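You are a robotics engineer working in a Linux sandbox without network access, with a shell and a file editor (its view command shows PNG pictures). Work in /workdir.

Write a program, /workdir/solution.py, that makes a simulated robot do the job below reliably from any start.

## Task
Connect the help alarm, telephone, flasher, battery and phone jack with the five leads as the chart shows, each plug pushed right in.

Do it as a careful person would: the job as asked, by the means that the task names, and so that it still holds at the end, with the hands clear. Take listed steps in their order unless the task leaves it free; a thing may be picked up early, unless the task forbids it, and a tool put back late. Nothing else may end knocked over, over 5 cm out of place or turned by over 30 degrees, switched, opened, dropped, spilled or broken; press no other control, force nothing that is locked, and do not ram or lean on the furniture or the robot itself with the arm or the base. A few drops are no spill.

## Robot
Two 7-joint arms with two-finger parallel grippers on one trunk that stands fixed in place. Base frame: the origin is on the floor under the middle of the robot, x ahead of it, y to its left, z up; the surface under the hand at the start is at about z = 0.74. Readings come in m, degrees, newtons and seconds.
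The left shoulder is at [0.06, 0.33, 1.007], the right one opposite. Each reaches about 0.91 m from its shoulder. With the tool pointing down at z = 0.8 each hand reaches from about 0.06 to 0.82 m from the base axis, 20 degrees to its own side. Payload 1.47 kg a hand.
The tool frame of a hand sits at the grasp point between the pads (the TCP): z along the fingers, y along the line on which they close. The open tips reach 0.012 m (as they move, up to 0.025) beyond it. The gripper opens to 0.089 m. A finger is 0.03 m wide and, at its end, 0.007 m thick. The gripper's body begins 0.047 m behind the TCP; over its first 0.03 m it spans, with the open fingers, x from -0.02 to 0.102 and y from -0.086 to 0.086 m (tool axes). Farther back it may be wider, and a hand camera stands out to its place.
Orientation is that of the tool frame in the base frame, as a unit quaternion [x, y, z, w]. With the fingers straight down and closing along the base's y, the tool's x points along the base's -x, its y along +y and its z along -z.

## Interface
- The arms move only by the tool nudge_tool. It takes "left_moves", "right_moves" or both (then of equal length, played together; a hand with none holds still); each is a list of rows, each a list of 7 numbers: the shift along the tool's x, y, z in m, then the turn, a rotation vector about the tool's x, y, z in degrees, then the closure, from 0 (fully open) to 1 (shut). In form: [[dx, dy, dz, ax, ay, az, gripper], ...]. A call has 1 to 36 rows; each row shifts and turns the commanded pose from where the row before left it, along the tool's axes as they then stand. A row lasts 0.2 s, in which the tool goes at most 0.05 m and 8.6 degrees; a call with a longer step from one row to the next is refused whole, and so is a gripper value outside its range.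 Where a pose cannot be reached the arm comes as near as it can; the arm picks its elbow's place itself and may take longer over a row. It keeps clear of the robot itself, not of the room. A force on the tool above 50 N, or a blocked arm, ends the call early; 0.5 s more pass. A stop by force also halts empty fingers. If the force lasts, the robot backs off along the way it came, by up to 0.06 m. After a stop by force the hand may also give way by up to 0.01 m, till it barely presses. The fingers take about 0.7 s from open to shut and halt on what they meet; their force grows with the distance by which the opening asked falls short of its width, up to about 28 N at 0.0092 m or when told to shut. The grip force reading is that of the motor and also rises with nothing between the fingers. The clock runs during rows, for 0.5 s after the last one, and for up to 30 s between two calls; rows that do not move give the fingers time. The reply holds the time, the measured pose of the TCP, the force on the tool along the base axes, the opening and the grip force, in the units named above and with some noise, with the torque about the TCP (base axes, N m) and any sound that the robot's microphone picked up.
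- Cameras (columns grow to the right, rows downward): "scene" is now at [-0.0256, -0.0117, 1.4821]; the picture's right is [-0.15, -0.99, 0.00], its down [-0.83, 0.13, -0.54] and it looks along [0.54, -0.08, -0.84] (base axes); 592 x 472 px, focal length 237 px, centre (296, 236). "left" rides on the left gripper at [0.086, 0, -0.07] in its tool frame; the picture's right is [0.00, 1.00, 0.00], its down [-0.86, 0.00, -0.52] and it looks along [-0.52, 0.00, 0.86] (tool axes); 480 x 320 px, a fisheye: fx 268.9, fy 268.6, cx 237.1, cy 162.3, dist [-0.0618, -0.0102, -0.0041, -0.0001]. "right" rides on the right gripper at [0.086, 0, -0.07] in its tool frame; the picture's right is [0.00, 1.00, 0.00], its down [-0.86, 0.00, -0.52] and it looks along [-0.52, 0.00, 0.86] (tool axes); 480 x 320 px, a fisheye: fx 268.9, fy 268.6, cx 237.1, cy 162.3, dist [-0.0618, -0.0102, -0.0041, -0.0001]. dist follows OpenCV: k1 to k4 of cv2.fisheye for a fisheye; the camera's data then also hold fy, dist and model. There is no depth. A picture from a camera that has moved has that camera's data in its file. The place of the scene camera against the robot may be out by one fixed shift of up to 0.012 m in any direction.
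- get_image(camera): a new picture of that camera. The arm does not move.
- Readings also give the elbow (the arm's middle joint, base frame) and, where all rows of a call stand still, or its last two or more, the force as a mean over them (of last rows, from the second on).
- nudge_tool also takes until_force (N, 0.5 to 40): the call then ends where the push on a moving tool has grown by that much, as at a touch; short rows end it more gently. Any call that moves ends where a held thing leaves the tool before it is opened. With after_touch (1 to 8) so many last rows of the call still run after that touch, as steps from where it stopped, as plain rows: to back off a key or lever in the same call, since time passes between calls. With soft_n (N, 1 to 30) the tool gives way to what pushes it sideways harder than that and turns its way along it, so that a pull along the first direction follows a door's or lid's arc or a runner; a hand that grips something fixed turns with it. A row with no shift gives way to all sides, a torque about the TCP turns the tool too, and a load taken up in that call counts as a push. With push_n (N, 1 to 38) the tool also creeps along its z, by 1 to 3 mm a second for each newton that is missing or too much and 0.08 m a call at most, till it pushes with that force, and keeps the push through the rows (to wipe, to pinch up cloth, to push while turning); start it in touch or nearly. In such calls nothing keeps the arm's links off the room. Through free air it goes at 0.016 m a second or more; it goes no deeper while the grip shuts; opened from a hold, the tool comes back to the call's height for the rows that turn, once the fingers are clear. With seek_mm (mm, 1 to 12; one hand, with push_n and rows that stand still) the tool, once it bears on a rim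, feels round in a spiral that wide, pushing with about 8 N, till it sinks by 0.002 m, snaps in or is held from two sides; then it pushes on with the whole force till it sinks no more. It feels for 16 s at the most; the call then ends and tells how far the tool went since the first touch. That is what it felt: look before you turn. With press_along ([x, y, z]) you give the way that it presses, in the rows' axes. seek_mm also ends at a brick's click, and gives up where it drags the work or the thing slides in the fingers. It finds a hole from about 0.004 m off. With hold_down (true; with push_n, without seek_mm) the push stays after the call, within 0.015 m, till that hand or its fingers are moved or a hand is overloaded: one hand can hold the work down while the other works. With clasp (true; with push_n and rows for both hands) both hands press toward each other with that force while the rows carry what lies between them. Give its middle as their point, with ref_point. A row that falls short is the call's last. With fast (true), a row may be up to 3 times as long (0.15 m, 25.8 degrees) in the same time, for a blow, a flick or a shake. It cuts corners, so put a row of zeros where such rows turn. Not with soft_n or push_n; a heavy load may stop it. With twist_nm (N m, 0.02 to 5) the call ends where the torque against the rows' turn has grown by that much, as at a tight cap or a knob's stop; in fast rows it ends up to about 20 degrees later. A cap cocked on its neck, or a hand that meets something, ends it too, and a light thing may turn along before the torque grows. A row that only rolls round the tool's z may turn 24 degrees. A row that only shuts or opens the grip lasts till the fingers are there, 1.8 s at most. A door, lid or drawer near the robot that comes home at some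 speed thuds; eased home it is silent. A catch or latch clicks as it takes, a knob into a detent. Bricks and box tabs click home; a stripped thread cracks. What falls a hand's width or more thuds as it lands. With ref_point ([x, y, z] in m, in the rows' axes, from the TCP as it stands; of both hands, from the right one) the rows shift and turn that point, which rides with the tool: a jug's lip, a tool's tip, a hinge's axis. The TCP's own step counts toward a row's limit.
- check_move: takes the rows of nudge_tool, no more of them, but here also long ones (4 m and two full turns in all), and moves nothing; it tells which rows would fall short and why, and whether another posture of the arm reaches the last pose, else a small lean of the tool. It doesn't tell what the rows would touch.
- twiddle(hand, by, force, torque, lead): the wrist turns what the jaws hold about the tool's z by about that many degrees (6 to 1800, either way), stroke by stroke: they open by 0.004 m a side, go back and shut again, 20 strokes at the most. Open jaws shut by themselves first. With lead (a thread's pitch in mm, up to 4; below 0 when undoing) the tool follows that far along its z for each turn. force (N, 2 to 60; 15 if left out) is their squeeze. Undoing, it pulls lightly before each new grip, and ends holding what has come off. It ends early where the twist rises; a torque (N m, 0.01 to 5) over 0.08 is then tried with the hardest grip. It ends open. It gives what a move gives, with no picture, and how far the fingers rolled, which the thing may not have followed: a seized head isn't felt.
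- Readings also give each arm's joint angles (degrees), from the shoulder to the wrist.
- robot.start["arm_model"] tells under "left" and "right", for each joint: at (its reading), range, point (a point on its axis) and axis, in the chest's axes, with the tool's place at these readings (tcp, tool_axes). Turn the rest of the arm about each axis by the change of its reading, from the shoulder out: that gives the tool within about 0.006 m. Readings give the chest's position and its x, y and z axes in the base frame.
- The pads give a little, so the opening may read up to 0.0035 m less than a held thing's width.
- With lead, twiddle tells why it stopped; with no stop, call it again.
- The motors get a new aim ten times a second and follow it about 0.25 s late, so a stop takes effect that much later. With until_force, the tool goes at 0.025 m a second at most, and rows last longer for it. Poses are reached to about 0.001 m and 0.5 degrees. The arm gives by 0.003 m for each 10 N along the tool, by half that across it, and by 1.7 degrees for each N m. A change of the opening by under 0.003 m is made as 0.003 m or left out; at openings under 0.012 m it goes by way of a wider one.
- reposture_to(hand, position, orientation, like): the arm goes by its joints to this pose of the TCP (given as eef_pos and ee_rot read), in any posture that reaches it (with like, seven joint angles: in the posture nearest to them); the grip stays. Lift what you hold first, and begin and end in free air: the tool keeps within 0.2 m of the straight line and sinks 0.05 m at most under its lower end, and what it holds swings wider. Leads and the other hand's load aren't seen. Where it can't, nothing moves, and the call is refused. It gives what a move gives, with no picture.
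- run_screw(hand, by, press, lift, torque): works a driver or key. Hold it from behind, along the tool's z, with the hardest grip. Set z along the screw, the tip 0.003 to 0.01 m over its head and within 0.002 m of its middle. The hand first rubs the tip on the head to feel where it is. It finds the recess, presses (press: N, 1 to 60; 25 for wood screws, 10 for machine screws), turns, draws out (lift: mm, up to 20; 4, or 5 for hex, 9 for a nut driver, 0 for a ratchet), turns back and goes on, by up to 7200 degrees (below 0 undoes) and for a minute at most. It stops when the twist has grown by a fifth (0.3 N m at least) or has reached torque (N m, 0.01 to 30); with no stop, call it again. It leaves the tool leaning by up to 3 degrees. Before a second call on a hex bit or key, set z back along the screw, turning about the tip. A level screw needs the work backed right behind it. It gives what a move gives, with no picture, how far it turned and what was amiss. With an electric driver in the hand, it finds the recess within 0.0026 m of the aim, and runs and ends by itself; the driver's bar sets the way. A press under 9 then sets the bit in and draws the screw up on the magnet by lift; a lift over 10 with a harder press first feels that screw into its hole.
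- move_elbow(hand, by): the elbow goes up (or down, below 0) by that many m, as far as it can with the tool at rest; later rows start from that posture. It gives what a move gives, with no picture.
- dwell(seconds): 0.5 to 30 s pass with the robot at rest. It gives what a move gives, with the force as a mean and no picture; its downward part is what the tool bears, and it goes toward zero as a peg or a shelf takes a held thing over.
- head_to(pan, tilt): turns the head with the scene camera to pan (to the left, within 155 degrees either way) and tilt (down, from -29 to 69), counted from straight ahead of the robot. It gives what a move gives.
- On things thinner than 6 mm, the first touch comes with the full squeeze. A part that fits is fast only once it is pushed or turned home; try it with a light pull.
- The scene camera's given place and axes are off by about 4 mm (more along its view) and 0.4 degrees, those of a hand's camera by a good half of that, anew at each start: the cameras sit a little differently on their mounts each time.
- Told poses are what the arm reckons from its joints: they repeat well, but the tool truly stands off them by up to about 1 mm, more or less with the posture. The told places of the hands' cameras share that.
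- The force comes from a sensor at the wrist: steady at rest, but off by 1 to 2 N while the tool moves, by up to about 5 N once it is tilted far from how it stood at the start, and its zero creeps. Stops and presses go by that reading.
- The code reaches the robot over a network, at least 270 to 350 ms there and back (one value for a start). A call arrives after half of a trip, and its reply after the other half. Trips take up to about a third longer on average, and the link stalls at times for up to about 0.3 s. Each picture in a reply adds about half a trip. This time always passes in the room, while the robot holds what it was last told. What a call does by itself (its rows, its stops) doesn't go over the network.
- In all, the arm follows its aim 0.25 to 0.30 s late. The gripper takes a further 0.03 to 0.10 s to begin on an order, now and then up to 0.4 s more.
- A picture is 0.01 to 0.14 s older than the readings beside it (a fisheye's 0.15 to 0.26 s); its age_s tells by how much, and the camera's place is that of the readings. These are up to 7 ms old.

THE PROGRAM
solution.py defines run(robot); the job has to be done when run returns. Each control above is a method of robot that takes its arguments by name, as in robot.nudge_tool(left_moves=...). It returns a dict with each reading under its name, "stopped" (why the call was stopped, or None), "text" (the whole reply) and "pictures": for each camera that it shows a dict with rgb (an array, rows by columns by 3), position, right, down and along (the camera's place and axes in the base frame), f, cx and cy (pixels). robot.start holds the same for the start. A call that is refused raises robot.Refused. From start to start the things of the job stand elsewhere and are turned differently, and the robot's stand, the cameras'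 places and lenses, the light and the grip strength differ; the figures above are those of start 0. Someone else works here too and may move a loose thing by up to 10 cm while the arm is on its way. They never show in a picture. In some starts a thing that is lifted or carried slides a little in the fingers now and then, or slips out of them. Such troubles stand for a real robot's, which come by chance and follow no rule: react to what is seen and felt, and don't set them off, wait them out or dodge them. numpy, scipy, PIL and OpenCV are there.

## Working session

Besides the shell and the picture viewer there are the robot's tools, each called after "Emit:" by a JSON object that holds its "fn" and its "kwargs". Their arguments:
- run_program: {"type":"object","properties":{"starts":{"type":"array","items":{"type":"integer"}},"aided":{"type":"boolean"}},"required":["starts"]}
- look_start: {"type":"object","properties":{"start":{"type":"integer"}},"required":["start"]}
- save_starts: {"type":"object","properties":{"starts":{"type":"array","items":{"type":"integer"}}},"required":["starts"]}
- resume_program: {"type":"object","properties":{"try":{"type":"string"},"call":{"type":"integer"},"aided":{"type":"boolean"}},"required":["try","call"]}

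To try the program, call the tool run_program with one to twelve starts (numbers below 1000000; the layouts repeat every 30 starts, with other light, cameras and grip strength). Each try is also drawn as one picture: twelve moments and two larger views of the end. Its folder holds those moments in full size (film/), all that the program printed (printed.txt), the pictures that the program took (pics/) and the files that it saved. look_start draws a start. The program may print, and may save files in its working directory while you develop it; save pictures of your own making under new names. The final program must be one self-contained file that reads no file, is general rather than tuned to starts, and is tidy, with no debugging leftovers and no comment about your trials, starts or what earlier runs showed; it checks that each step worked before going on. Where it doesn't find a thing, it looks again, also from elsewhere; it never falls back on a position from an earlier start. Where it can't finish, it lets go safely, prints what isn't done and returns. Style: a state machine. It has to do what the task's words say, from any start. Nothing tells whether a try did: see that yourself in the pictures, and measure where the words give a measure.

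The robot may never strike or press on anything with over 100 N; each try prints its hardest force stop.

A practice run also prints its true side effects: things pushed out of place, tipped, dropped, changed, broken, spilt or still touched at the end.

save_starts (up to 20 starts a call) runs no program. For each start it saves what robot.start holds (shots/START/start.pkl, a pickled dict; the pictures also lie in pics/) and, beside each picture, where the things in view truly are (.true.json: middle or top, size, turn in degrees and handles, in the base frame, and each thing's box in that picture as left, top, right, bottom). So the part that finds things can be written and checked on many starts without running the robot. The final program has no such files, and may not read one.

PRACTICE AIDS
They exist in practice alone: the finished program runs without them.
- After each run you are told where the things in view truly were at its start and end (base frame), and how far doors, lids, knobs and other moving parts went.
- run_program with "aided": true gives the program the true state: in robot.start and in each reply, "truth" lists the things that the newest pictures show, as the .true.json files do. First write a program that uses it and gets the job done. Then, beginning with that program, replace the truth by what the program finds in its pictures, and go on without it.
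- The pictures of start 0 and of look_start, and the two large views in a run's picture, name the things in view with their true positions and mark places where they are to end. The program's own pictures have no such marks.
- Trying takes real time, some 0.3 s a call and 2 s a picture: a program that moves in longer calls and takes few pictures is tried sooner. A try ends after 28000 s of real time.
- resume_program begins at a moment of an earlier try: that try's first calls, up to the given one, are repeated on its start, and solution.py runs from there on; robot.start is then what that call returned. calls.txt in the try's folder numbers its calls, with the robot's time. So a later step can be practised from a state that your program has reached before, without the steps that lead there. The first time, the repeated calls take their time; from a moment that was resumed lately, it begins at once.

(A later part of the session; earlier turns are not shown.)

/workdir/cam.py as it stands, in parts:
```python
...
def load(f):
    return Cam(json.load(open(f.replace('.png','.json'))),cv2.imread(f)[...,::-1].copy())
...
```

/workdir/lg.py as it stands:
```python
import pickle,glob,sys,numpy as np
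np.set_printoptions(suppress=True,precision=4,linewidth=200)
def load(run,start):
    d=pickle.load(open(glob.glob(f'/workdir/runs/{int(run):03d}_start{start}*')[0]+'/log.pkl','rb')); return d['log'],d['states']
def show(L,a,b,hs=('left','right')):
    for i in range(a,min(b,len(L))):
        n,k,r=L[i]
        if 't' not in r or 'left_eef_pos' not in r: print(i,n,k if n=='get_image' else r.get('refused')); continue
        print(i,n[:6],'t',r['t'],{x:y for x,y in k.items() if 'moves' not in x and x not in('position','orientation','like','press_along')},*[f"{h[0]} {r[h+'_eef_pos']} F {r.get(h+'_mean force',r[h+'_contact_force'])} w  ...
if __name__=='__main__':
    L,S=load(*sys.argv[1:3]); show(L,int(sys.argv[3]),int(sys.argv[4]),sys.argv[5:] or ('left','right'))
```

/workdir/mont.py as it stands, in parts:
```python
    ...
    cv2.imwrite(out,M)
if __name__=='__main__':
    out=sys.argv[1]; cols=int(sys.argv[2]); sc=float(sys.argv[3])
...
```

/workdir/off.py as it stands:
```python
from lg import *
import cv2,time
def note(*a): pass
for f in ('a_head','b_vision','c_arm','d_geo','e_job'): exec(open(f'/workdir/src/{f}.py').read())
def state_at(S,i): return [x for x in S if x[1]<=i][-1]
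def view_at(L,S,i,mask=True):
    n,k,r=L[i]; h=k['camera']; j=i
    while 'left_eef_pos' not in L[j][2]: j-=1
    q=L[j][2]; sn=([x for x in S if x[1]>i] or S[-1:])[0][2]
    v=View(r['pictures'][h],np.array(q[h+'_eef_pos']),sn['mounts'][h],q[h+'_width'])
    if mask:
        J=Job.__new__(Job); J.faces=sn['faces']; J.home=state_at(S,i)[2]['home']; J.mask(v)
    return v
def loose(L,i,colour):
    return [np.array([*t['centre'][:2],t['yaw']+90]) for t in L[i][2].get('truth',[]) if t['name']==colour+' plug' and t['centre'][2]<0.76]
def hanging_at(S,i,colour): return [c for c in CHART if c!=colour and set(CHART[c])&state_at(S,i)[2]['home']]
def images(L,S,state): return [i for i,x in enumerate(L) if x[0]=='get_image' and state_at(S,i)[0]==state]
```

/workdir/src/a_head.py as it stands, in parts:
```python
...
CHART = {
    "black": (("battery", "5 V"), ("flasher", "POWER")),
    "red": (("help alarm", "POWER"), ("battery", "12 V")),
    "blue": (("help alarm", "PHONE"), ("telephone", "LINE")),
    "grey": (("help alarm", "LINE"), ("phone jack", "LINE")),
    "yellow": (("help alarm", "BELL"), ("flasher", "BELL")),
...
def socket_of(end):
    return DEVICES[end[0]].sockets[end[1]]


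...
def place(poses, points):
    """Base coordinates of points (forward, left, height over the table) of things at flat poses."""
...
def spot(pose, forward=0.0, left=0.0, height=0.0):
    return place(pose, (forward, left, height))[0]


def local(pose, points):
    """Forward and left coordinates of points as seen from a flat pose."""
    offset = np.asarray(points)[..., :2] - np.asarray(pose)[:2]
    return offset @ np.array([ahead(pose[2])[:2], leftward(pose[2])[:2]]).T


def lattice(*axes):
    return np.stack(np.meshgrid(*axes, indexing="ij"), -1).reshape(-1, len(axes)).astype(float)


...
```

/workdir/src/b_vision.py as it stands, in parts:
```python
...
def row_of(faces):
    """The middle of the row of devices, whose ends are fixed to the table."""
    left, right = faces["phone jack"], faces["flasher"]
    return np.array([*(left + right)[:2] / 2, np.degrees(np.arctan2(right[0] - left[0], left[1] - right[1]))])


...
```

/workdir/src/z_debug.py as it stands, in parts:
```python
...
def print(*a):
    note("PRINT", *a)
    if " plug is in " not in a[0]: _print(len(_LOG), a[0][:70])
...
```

```bash
cd /workdir; python3 - <<'E'
import pickle,cv2,numpy as np
ims=[]
for s in (2,27,29,26,11,28):
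    st=pickle.load(open(f'shots/{s}/start.pkl','rb')); im=st['pictures']['scene']['rgb'][...,::-1].copy(); cv2.putText(im,str(s),(5,25),0,0.8,(0,255,255),2); ims.append(im)
cv2.imwrite('v/a.png',np.vstack([np.hstack(ims[:3]),np.hstack(ims[3:])]))
print(st['arm_model']['left']['range'],st['arm_model']['right']['range'])
E
```

```text
[[-175.0, 175.0], [-116.0, 118.0], [-175.0, 175.0], [-3.0, 181.0], [-175.0, 175.0], [-95.0, 178.0], [-175.0, 175.0]] [[-175.0, 175.0], [-116.0, 118.0], [-175.0, 175.0], [-3.0, 181.0], [-175.0, 175.0], [-95.0, 178.0], [-175.0, 175.0]]
```

View /workdir/v/a.png

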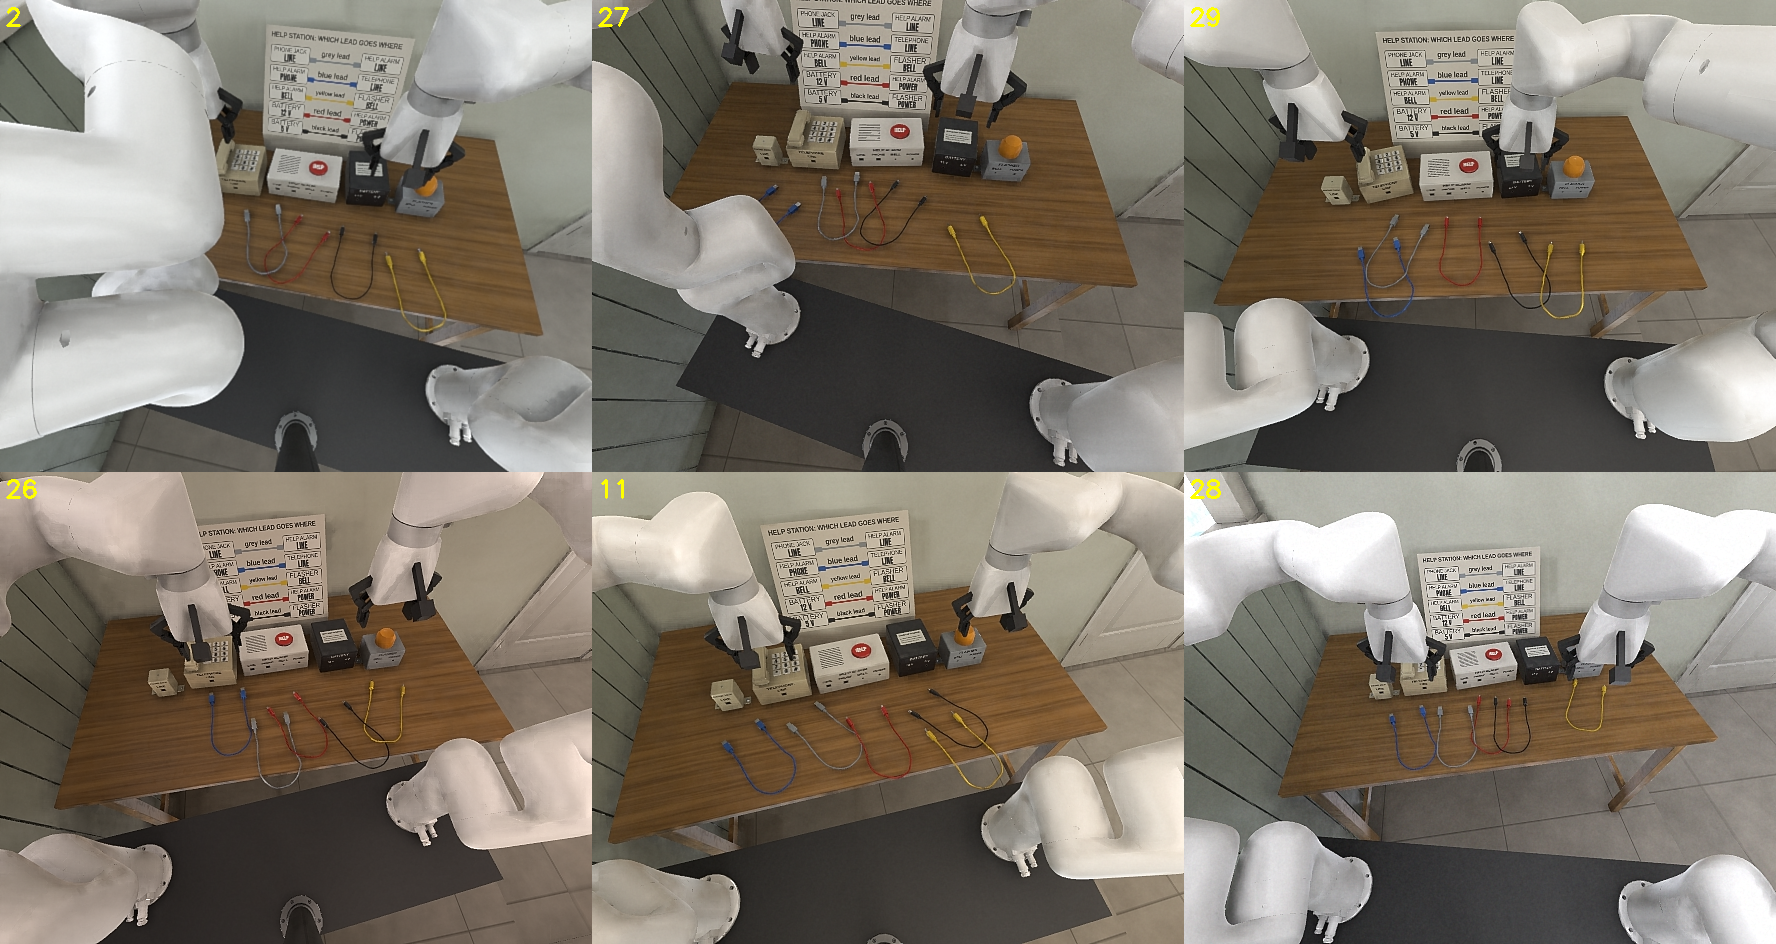

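```bash
cd /workdir && python3 - <<'E'
from off import *
F=pickle.load(open('faces012.pkl','rb'))
ims=[]
for s,k in ((27,57),(26,56),(11,41),(28,58)):
    st=pickle.load(open(f'shots/{s}/start.pkl','rb')); p=st['pictures']['scene']; row=row_of(F[k]); print(s,row)
    R=np.array([p['right'],p['down'],p['along']]); im=cv2.resize(p['rgb'][...,::-1],None,fx=1.5,fy=1.5)
    def px(P):
        c=(P-np.array(p['position']))@R.T; return (1.5*(c[:,:2]/c[:,2:]*p['f']+(p['cx'],p['cy']))).astype(np.int32)
    for left,col in ((0.6,(255,0,0)),(0.7,(0,255,0)),(0.8,(0,0,255))):
        cv2.polylines(im,[px(place(row,lattice([-0.5,0.4],[left],[-0.74])))],False,col,1)
        cv2.polylines(im,[px(place(row,lattice([-0.29,0.36],[left],[0])))],False,col,1)
    cv2.polylines(im,[px(place(row,np.array([[-0.29,0.7,0],[-0.29,-0.7,0],[0.36,-0.7,0]])))],False,(0,255,255),1)
    ims.append(im[100:660])
cv2.imwrite('v/a.png',np.vstack([np.hstack(ims[:2]),np.hstack(ims[2:])]))
E
```

```text
27 [ 0.5606  0.213  12.4332]
26 [ 0.5317 -0.0804 -3.8508]
11 [ 0.5587 -0.0552  0.2708]
28 [ 0.6901  0.0465 12.1608]
```

View /workdir/v/a.png

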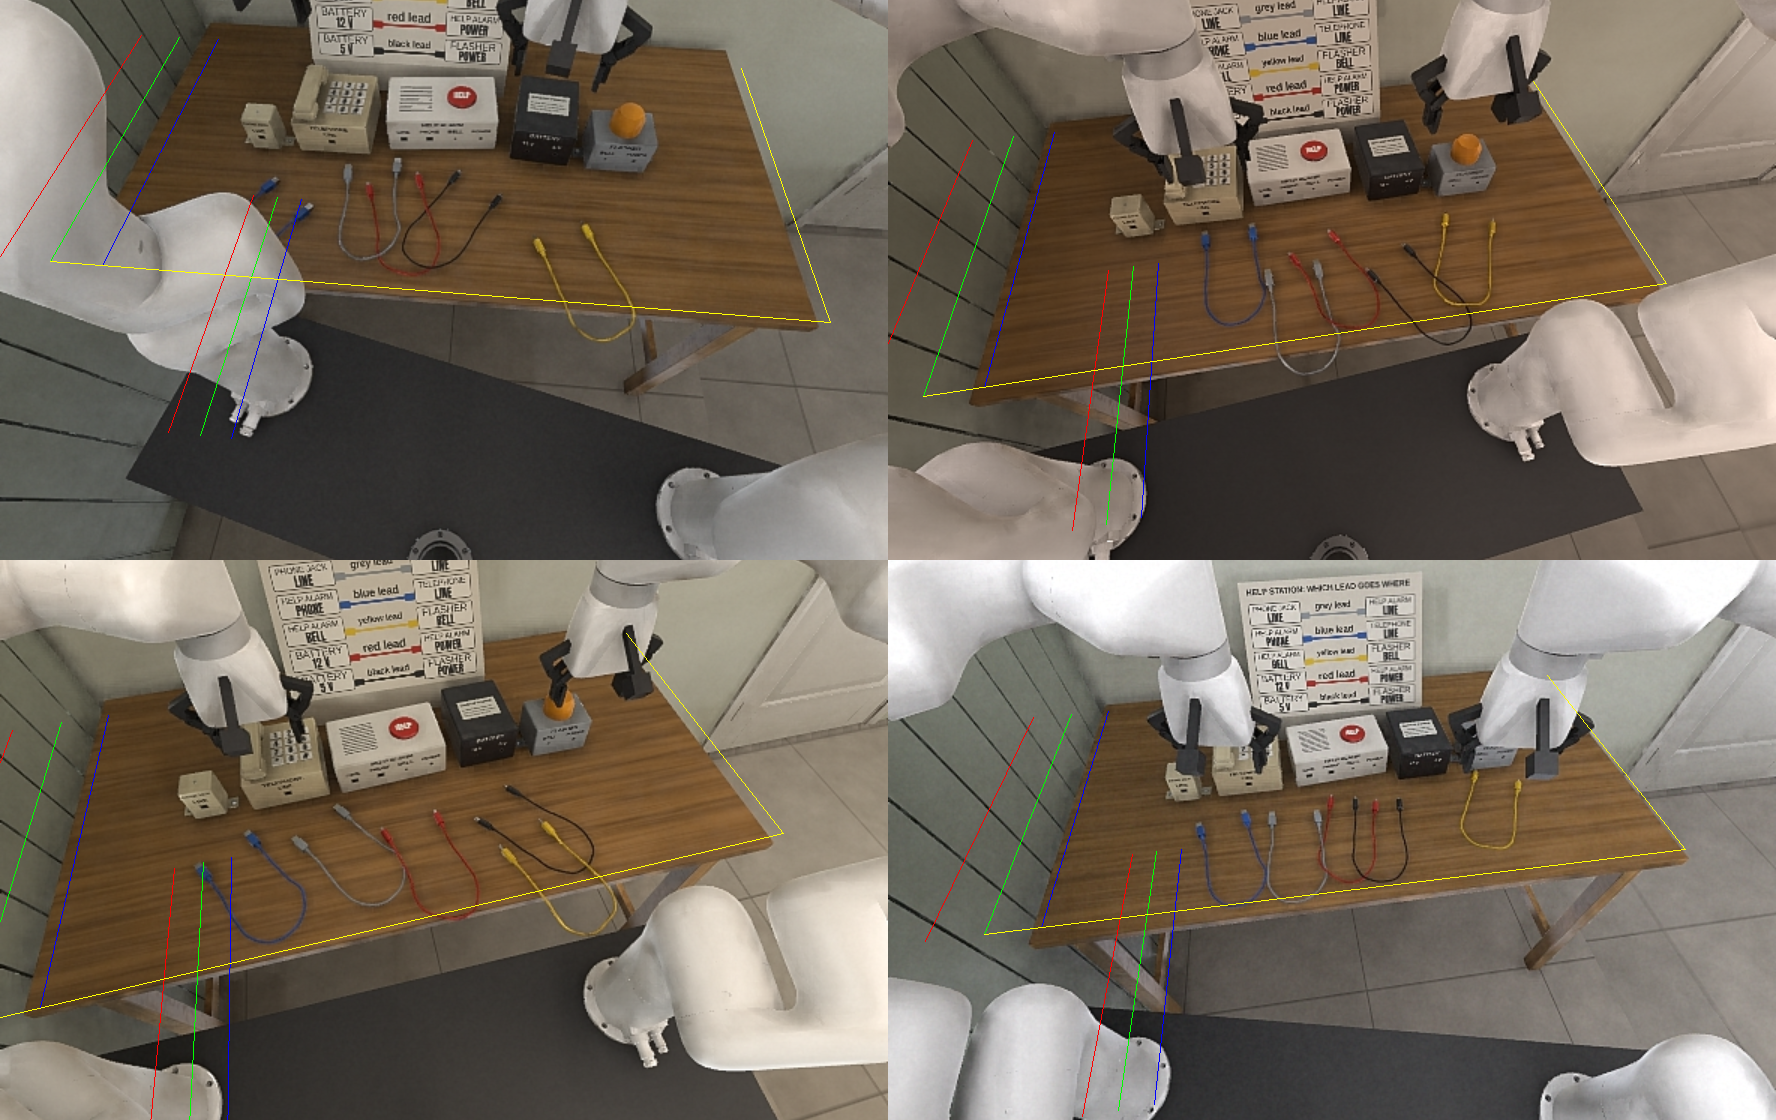

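```bash
cd /workdir
python3 - <<'E'
from off import *
out=[]
for run,s in ((11,31),(11,34),(10,31),(10,34),(10,0)):
    L,S=load(run,s)
    I=images(L,S,'pick')+images(L,S,'align')
    print(run,s,[(i,state_at(S,i)[0][0],state_at(S,i)[2]['task']['colour']) for i in sorted(I)])
    if run==11:
      for i in sorted(I):
        p=list(L[i][2]['pictures'].values())[0]; im=p['rgb'][::-1,::-1,::-1][60:220,190:300]; im=cv2.resize(im,None,fx=2,fy=2,interpolation=cv2.INTER_CUBIC); cv2.putText(im,str(i),(3,15),0,0.5,(0,255,255)); out.append(im)
while len(out)%8: out.append(out[0]*0)
cv2.imwrite('v/a.png',np.vstack([np.hstack(out[i:i+8]) for i in range(0,len(out),8)]))
E
```

```text
11 31 [(16, 'p', 'red'), (18, 'a', 'red'), (50, 'p', 'red'), (52, 'a', 'red'), (84, 'p', 'red'), (86, 'a', 'red'), (130, 'p', 'black'), (150, 'p', 'black'), (152, 'a', 'black'), (181, 'p', 'black'), (183, 'a', 'black'), (213, 'p', 'blue'), (234, 'p', 'blue'), (236, 'a', 'blue')]
11 34 [(17, 'p', 'red'), (19, 'a', 'red'), (49, 'p', 'red'), (51, 'a', 'red'), (88, 'p', 'red'), (90, 'a', 'red'), (154, 'p', 'black'), (175, 'p', 'black'), (177, 'a', 'black'), (214, 'p', 'black'), (216, 'a', 'black'), (218, 'a', 'black')]
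10 31 [(16, 'p', 'red'), (19, 'a', 'red'), (21, 'a', 'red'), (63, 'p', 'red'), (66, 'a', 'red'), (72, 'a', 'red'), (116, 'p', 'red'), (119, 'a', 'red'), (125, 'a', 'red'), (174, 'p', 'black'), (195, 'p', 'black'), (198, 'a', 'black'), (200, 'a', 'black')]
10 34 [(17, 'p', 'red'), (20, 'a', 'red'), (57, 'p', 'red'), (60, 'a', 'red'), (62, 'a', 'red'), (68, 'a', 'red'), (115, 'p', 'black'), (136, 'p', 'black'), (139, 'a', 'black'), (141, 'a', 'black')]
10 0 [(16, 'p', 'red'), (19, 'a', 'red'), (21, 'a', 'red'), (62, 'p', 'red'), (65, 'a', 'red'), (67, 'a', 'red'), (73, 'a', 'red'), (114, 'p', 'black'), (117, 'a', 'black'), (119, 'a', 'black')]
```

View /workdir/v/a.png

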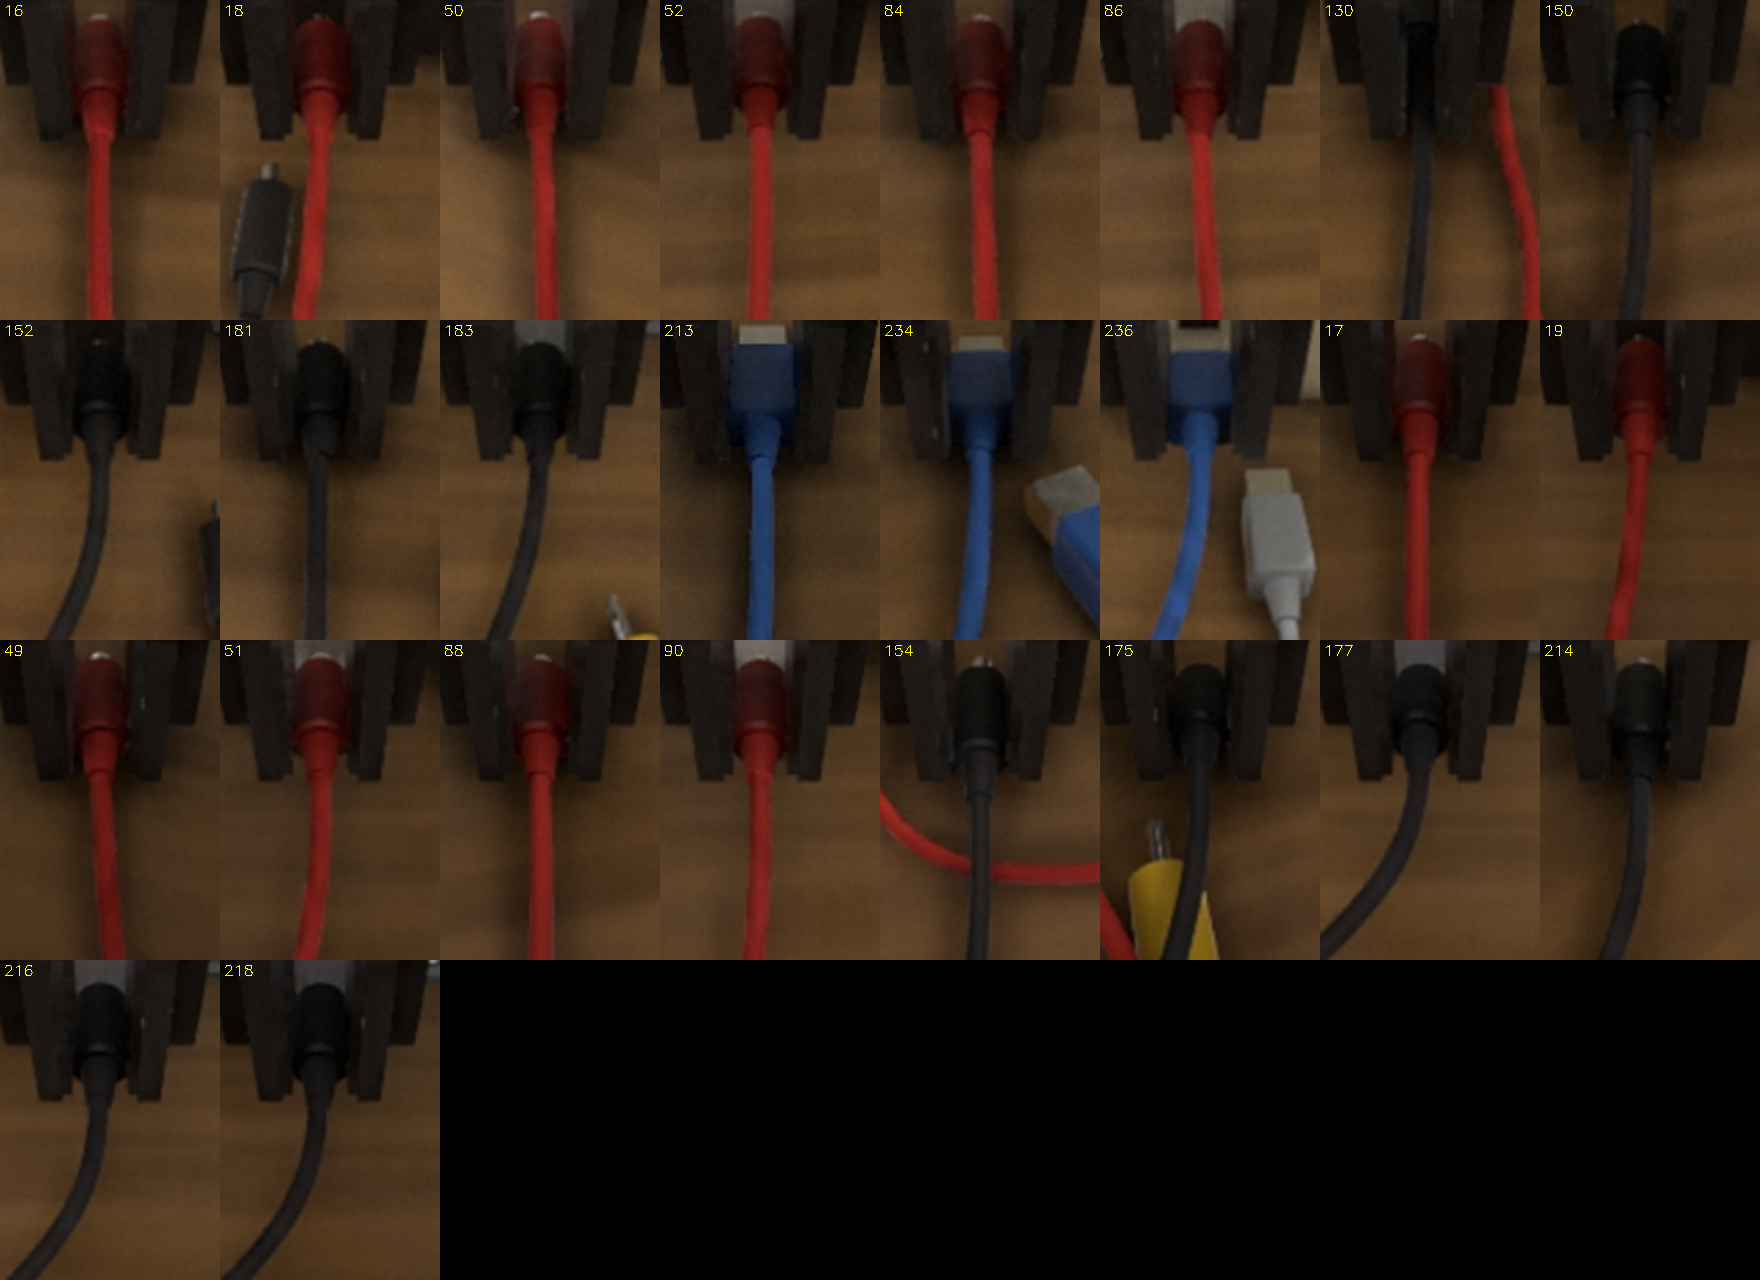

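```bash
cd /workdir && cat > st10.py <<'E'
from off import *
F=pickle.load(open('faces012.pkl','rb')); TT=pickle.load(open('tt.pkl','rb'))
def plugs_of(s):
    T=[t for v in TT[s%30].values() for t in (v if isinstance(v,list) else [v])]
    P={c:[] for c in CHART}
    for t in T:
        if t['name'].endswith('plug'):
            p=np.array([*t['centre'][:2],t['yaw']+90])
            if all(np.linalg.norm(p[:2]-q[:2])>0.005 for q in P[t['name'][:-5]]): P[t['name'][:-5]].append(p)
    return P
if __name__=='__main__':
  tot=Counter()
  for s,f in F.items():
    if s>60: continue
    row=row_of(f); Y=lambda p: local(row,p)[1]; P=plugs_of(s)
    if any(len(v)!=2 for v in P.values()): print(s,'incomplete'); continue
    sock=lambda e: spot(f[e[0]],0,socket_of(e).side)
    py={c:sorted(Y(p) for p in P[c]) for c in CHART}; sy={c:sorted(Y(sock(e)) for e in CHART[c]) for c in CHART}
    def sim(mode):
        done=set(); cov=set(); seq=[]
        while len(done)<10:
            def spanned(c,i):
                m=sy[c][1-i] if (c,1-i) in done else py[c][1-i]; lo,hi=sorted((m,sy[c][i]))
                return {(o,j) for o in CHART if o!=c for j in (0,1) if (o,j) not in done and lo-0.035<py[o][j]<hi+0.035}
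            def own(c,i): return (c,1-i) not in done and (1 if i else -1)*(sy[c][i]-py[c][1-i])<0.06
            def rank(m):
                c,i=m; d=abs(sy[c][i]-py[c][i])
                return (list(CHART).index(c),own(c,i),d) if mode==0 else len(spanned(c,i))+1.5*own(c,i)+d
            m=min([(c,i) for c in CHART for i in (0,1) if (c,i) not in done],key=rank)
            new=spanned(*m)-cov; cov|=new
            if own(*m): cov.add((m[0],1-m[1]))
            seq.append({'black':'k'}.get(m[0],m[0][0])+'RL'[m[1]]+'*'*len(new)+'!'*int(own(*m))); done.add(m)
        return len(cov),' '.join(seq)
    a,b=sim(0),sim(1); tot[0]+=a[0]; tot[1]+=b[0]; print(s%30,a[0],b,{c[:3]:round(100*np.mean(v)) for c,v in py.items()})
  print(tot,{c:np.round(v,2) for c,v in sy.items()})
E
python3 st10.py
```

```text
1 4 (3, 'gR rR* rL bR* bL gL kL! yL yR kR') {'bla': -22, 'red': -2, 'blu': 29, 'gre': 12, 'yel': -36}
2 4 (3, 'gR rR* rL bR* bL gL yR! kR kL yL') {'bla': -19, 'red': -5, 'blu': 28, 'gre': 11, 'yel': -33}
3 5 (4, 'gR yR! bL! gL bR* kL! rR rL kR yL') {'bla': -15, 'red': -2, 'blu': 28, 'gre': 12, 'yel': -32}
4 5 (4, 'gR yR rL! bR* bL gL rR** kR kL yL') {'bla': -7, 'red': -3, 'blu': 30, 'gre': 13, 'yel': -24}
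5 4 (3, 'gR rR* rL bR* bL gL yR! kR kL yL') {'bla': -18, 'red': -3, 'blu': 31, 'gre': 12, 'yel': -33}
6 4 (3, 'bL yR! kR kL rR* rL bR* gL gR yL') {'bla': -20, 'red': -3, 'blu': 18, 'gre': 3, 'yel': -36}
11 4 (3, 'gR kL! yR kR rR* yL rL bR* bL gL') {'bla': -19, 'red': -2, 'blu': 32, 'gre': 15, 'yel': -22}
19 4 (6, 'gR rL! bR* gL* bL yR** kR* kL rR yL') {'bla': -21, 'red': -1, 'blu': 34, 'gre': 14, 'yel': -23}
21 4 (4, 'gR* kL* rR rL bR* bL gL yL* yR kR') {'bla': -24, 'red': 0, 'blu': 30, 'gre': 16, 'yel': -34}
26 4 (4, 'bL* yR! kR kL rR* rL gL* gR bR yL') {'bla': -16, 'red': -1, 'blu': 17, 'gre': 5, 'yel': -34}
27 4 (4, 'yR gR* kR* yL* kL rR rL bR* bL gL') {'bla': -8, 'red': 8, 'blu': 29, 'gre': 13, 'yel': -25}
28 5 (5, 'gR yR! bL! gL bR* rL! rR* kR kL yL') {'bla': -7, 'red': -1, 'blu': 28, 'gre': 12, 'yel': -36}
Counter({0: 51, 1: 46}) {'black': array([-0.39, -0.22]), 'red': array([-0.17, -0.08]), 'blue': array([0.02, 0.22]), 'grey': array([0.08, 0.36]), 'yellow': array([-0.33, -0.03])}
```

```bash
cd /workdir; ls; wc -l src/*.py; cat build.sh; nproc; free -g
```

```text
__pycache__
an1.py
build.sh
cal.pkl
cal1.py
cal2.py
cam.py
cm1.py
data.py
ev1.py
ev2.py
ev3.py
ev4.py
ev5.py
ev6.py
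ev7.py
faces009.pkl
faces012.pkl
hv.sh
k2.py
kin.py
lg.py
lib.py
mont.py
nt.py
off.py
pic.py
pics
pl.py
rel.py
runs
shots
sock0.pkl
solution.py
src
st1.py
st10.py
st2.py
st3.py
st4.py
st5.py
st6.py
st7.py
st8.py
st9.py
start0
tr.py
tt.pkl
tt.py
v
vis1.py
vis2.py
vis3.py
  151 src/a_head.py
  453 src/b_vision.py
  270 src/c_arm.py
   89 src/d_geo.py
  587 src/e_job.py
   54 src/z_debug.py
 1604 total
#!/bin/bash
# build.sh [LIMIT] : debug build ; build.sh final
cd /workdir
if [ "$1" = final ]; then cat src/[a-e]_*.py | grep -v '^ *note(' > solution.py
else cat src/[a-e]_*.py src/z_debug.py > solution.py; echo "LIMIT = ${1:-0}" >> solution.py; fi
python3 -m py_compile solution.py && wc -l solution.py
2
               total        used        free      shared  buff/cache   available
Mem:               3           0           3           0           0           3
Swap:              0           0           0
```

```bash
cd /workdir; cat src/a_head.py src/z_debug.py; cat lg.py
```

```text
"""Wire up the help station: five leads, ten plugs, each pushed right into its socket.

All poses are in the robot's base frame, in metres; angles are in degrees. A flat pose is
(x, y, yaw), where yaw is the way in which a plug points or is pushed into a device's face.
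"""
from collections import Counter, namedtuple
from contextlib import suppress
from copy import copy
from dataclasses import dataclass
from enum import Enum, auto

import cv2
import numpy as np
from scipy.spatial.transform import Rotation

# --------------------------------------------------------------------------- the things

TABLE = 0.740
PLUG_AXIS = 0.0065      # height of a lying plug's axis over the table
SOCKET_AXIS = 0.036     # height of every socket over the table
BODY = 0.026            # length of a plug's body

Kind = namedtuple("Kind", "width nose hole keyed")
FLAT = Kind(width=0.015, nose=0.0125, hole=(0.013, 0.009), keyed=True)
PIN = Kind(width=0.013, nose=0.014, hole=(0.004, 0.004), keyed=False)
BARREL = Kind(width=0.013, nose=0.010, hole=(0.006, 0.006), keyed=False)

FIXED = np.inf

# Friction is the push (N) that a device takes before it slides.
# Lettering is given by its width, foot and head; a mark on a device's top by its shade, its
# stretch forward and to the left of the face's middle, and its height. A socket's hold is the
# bare place on the top (forward, left) where the other hand may hold the device down.
Socket = namedtuple("Socket", "side kind label hold", defaults=[None])
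Device = namedtuple("Device", "shade width depth height peak foot friction title labels mark sockets")
DEVICES = {
    "help alarm": Device(
        "pale", 0.216, 0.13, 0.081, 0.089, 0.005, 8.0, (0.081, 0.068, 0.0765), (0.0505, 0.059),
        ("red", (0.046, 0.084), (-0.060, -0.024), 0.089),
        {"LINE": Socket(0.078, FLAT, 0.025, (0.098, 0.002)), "PHONE": Socket(0.026, FLAT, 0.038, (0.098, 0.002)),
         "BELL": Socket(-0.026, PIN, 0.029, (0.087, 0.062)), "POWER": Socket(-0.078, BARREL, 0.038, (0.087, 0.019))}),
    "battery": Device(
        "charcoal", 0.114, 0.16, 0.087, 0.087, 0.006, 27.0, (0.057, 0.0725, 0.082), (0.051, 0.059),
        ("pale", (0.060, 0.098), (-0.034, 0.034), 0.087),
        {"12 V": Socket(0.028, BARREL, 0.022, (0.105, 0.035)), "5 V": Socket(-0.028, BARREL, 0.016, (0.105, 0.035))}),
    "flasher": Device(
        "pale", 0.116, 0.09, 0.080, 0.145, 0.002, FIXED, (0.054, 0.066, 0.0745), (0.049, 0.057),
        ("orange", (0.030, 0.060), (-0.015, 0.015), 0.112),
        {"BELL": Socket(0.028, PIN, 0.029), "POWER": Socket(-0.028, BARREL, 0.038)}),
    "telephone": Device(
        "pale", 0.146, 0.15, 0.081, 0.109, 0.0055, 7.5, (0.074, 0.0665, 0.075), (0.0505, 0.059),
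        ("keys", (0.045, 0.105), (-0.050, 0.006), 0.085),
        {"LINE": Socket(0.0, FLAT, 0.025)}),
    "phone jack": Device(
        "pale", 0.057, 0.05, 0.080, 0.080, 0.0025, FIXED, (0.049, 0.068, 0.0735), (0.049, 0.0575),
        ("wood", (0.062, 0.075), (-0.020, 0.020), 0.080),
        {"LINE": Socket(0.0, FLAT, 0.025)}),
}

# The chart: the two sockets that each lead joins. In this order the cords that are in place
# hang least over the plugs that still lie on the table.
CHART = {
    "black": (("battery", "5 V"), ("flasher", "POWER")),
    "red": (("help alarm", "POWER"), ("battery", "12 V")),
    "blue": (("help alarm", "PHONE"), ("telephone", "LINE")),
    "grey": (("help alarm", "LINE"), ("phone jack", "LINE")),
    "yellow": (("help alarm", "BELL"), ("flasher", "BELL")),
}

# Shades are told by brightness, warmth and greenness against the table's wood (log ratios).
# Each rule names one of these, a value that is not yet the shade and one that plainly is.
BRIGHT, WARM, GREEN = range(3)
SHADES = {
    "red": [(GREEN, -0.17, -0.42), (WARM, -0.60, -0.30)],
    "yellow": [(GREEN, 0.13, 0.37)],
    "blue": [(WARM, -0.75, -1.20)],
    "grey": [(WARM, -0.25, -0.55), (WARM, -1.25, -0.95), (BRIGHT, -0.15, 0.20)],
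    "black": [(WARM, -0.15, -0.45), (WARM, -1.20, -0.90), (BRIGHT, 0.00, -0.30)],
    "orange": [(WARM, 0.25, 0.55), (GREEN, -0.25, -0.10), (GREEN, 0.35, 0.20)],
    "pale": [(WARM, -0.12, -0.28), (BRIGHT, -0.45, -0.10)],
    "charcoal": [(BRIGHT, -0.45, -0.80)],
}
# Warmth and greenness of each lead's plugs, for telling how much of a pixel a plug covers.
TINTS = {"red": (0.50, -0.54), "yellow": (0.64, 0.42), "blue": (-1.55, -0.12),
         "grey": (-0.66, -0.07), "black": (-0.56, -0.08)}

UP = np.array([0.0, 0.0, 1.0])


def kind_of(colour):
    device, label = CHART[colour][0]
    return DEVICES[device].sockets[label].kind


def socket_of(end):
    return DEVICES[end[0]].sockets[end[1]]


def friction_at(end):
    """The push on a socket that its device takes; away from the middle it turns before it slides."""
    device = DEVICES[end[0]]
    return device.friction * (1 - 1.15 * abs(socket_of(end).side) / device.width)


def bears_down(end):
    """A flat plug near the middle of its device can keep it from sliding by bearing down."""
    return socket_of(end).kind.keyed and abs(socket_of(end).side) < DEVICES[end[0]].width / 4


def ahead(yaw):
    return np.array([np.cos(np.radians(yaw)), np.sin(np.radians(yaw)), 0.0])


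def leftward(yaw):
    return ahead(yaw + 90)


def wrap(angle):
    return (angle + 180) % 360 - 180


def place(poses, points):
    """Base coordinates of points (forward, left, height over the table) of things at flat poses."""
    poses, points = np.asarray(poses, float)[..., None, :], np.atleast_2d(points)
    cos, sin = np.cos(np.radians(poses[..., 2])), np.sin(np.radians(poses[..., 2]))
    x = poses[..., 0] + cos * points[:, 0] - sin * points[:, 1]
    y = poses[..., 1] + sin * points[:, 0] + cos * points[:, 1]
    return np.stack([x, y, np.broadcast_to(TABLE + points[:, 2], x.shape)], -1)


def spot(pose, forward=0.0, left=0.0, height=0.0):
    return place(pose, (forward, left, height))[0]


def local(pose, points):
    """Forward and left coordinates of points as seen from a flat pose."""
    offset = np.asarray(points)[..., :2] - np.asarray(pose)[:2]
    return offset @ np.array([ahead(pose[2])[:2], leftward(pose[2])[:2]]).T


def lattice(*axes):
    return np.stack(np.meshgrid(*axes, indexing="ij"), -1).reshape(-1, len(axes)).astype(float)


def span(low, high, step):
    return np.linspace(low, high, max(2, int(round(abs(high - low) / step)) + 1))


def ramp(values, low, high):
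    return np.clip((values - low) / (high - low), 0, 1)



# ---- DEBUG
import pickle as _pk, time as _tm, traceback as _tb
np.set_printoptions(suppress=True, precision=4, linewidth=220)
_LOG, _NOTES = [], open("notes.txt", "w")
def _fmt(x):
    if isinstance(x, (float, np.floating)): return "%.2f" % x if abs(x) > 0.1 else "%.4f" % x
    if isinstance(x, (list, tuple)): return "[" + " ".join(map(_fmt, x)) + "]"
    return str(x)
def note(*a):
    _NOTES.write("  %d " % len(_LOG) + " ".join(map(_fmt, a)) + "\n"); _NOTES.flush()
_print = print
def print(*a):
    note("PRINT", *a)
    if " plug is in " not in a[0]: _print(len(_LOG), a[0][:70])
class _Robot:
    def __init__(s, r): s.r, s.start, s.Refused = r, r.start, r.Refused; _LOG.append(("start", {}, r.start))
    def __getattr__(s, n):
        def f(**k):
            try: r = getattr(s.r, n)(**k)
            except s.Refused as e:
                _LOG.append((n, k, {"refused": str(e)})); raise
            _LOG.append((n, k, r))
            if r.get("stopped") or r.get("heard"): note("!", n, r.get("stopped"), r.get("heard"))
            return r
        return f
_STATES = []
def _wrap(name):
    g = getattr(Job, name)
    def f(self):
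        t = self.task
        snap = dict(faces={k: v.copy() for k, v in self.faces.items()}, home=set(self.home), row=self.row.copy(),
                    mounts={a.name: a.mount for a in self.rig.arms},
                    task=t and dict(colour=t.colour, end=t.end, plug=t.plug.copy(), rest=t.rest, arm=t.arm.name, grip=tuple(t.grip), misses=t.misses))
        if name == "push" and _STATES[-1][0] == "push": return g(self)
        _STATES.append((name, len(_LOG), snap))
        _NOTES.write("%s call %d t %.0f real %.0f %s\n" % (name.upper(), len(_LOG), self.rig.readings["t"], _tm.time() - _T0,
                     "" if name != "hover" else " ".join(map(_fmt, (t.colour, t.end, t.arm.name, t.plug, t.rest, tuple(t.grip), t.cost, np.degrees(t.joints).round())))))
        if LIMIT and len(self.home) >= LIMIT and name == "survey": return None
        return g(self)
    setattr(Job, name, f)
for _s in State: _wrap(_s.name.lower())
_T0 = _tm.time()
def run(robot):
    job = None
    try:
        job = Job(_Robot(robot)); job.run()
    except Exception:
        _print(_tb.format_exc()[-900:]); note(_tb.format_exc())
    finally:
        _pk.dump(dict(log=_LOG, states=_STATES), open("log.pkl", "wb"))
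        _print("home", len(job.home), "calls", len(_LOG), "real %.0f" % (_tm.time() - _T0))
FORCE_HOLD = True
import pickle,glob,sys,numpy as np
np.set_printoptions(suppress=True,precision=4,linewidth=200)
def load(run,start):
    d=pickle.load(open(glob.glob(f'/workdir/runs/{int(run):03d}_start{start}*')[0]+'/log.pkl','rb')); return d['log'],d['states']
def show(L,a,b,hs=('left','right')):
    for i in range(a,min(b,len(L))):
        n,k,r=L[i]
        if 't' not in r or 'left_eef_pos' not in r: print(i,n,k if n=='get_image' else r.get('refused')); continue
        print(i,n[:6],'t',r['t'],{x:y for x,y in k.items() if 'moves' not in x and x not in('position','orientation','like','press_along')},*[f"{h[0]} {r[h+'_eef_pos']} F {r.get(h+'_mean force',r[h+'_contact_force'])} w {r[h+'_width']}" for h in hs],(r['stopped'] or '')[:70],r.get('heard',''))
if __name__=='__main__':
    L,S=load(*sys.argv[1:3]); show(L,int(sys.argv[3]),int(sys.argv[4]),sys.argv[5:] or ('left','right'))
```

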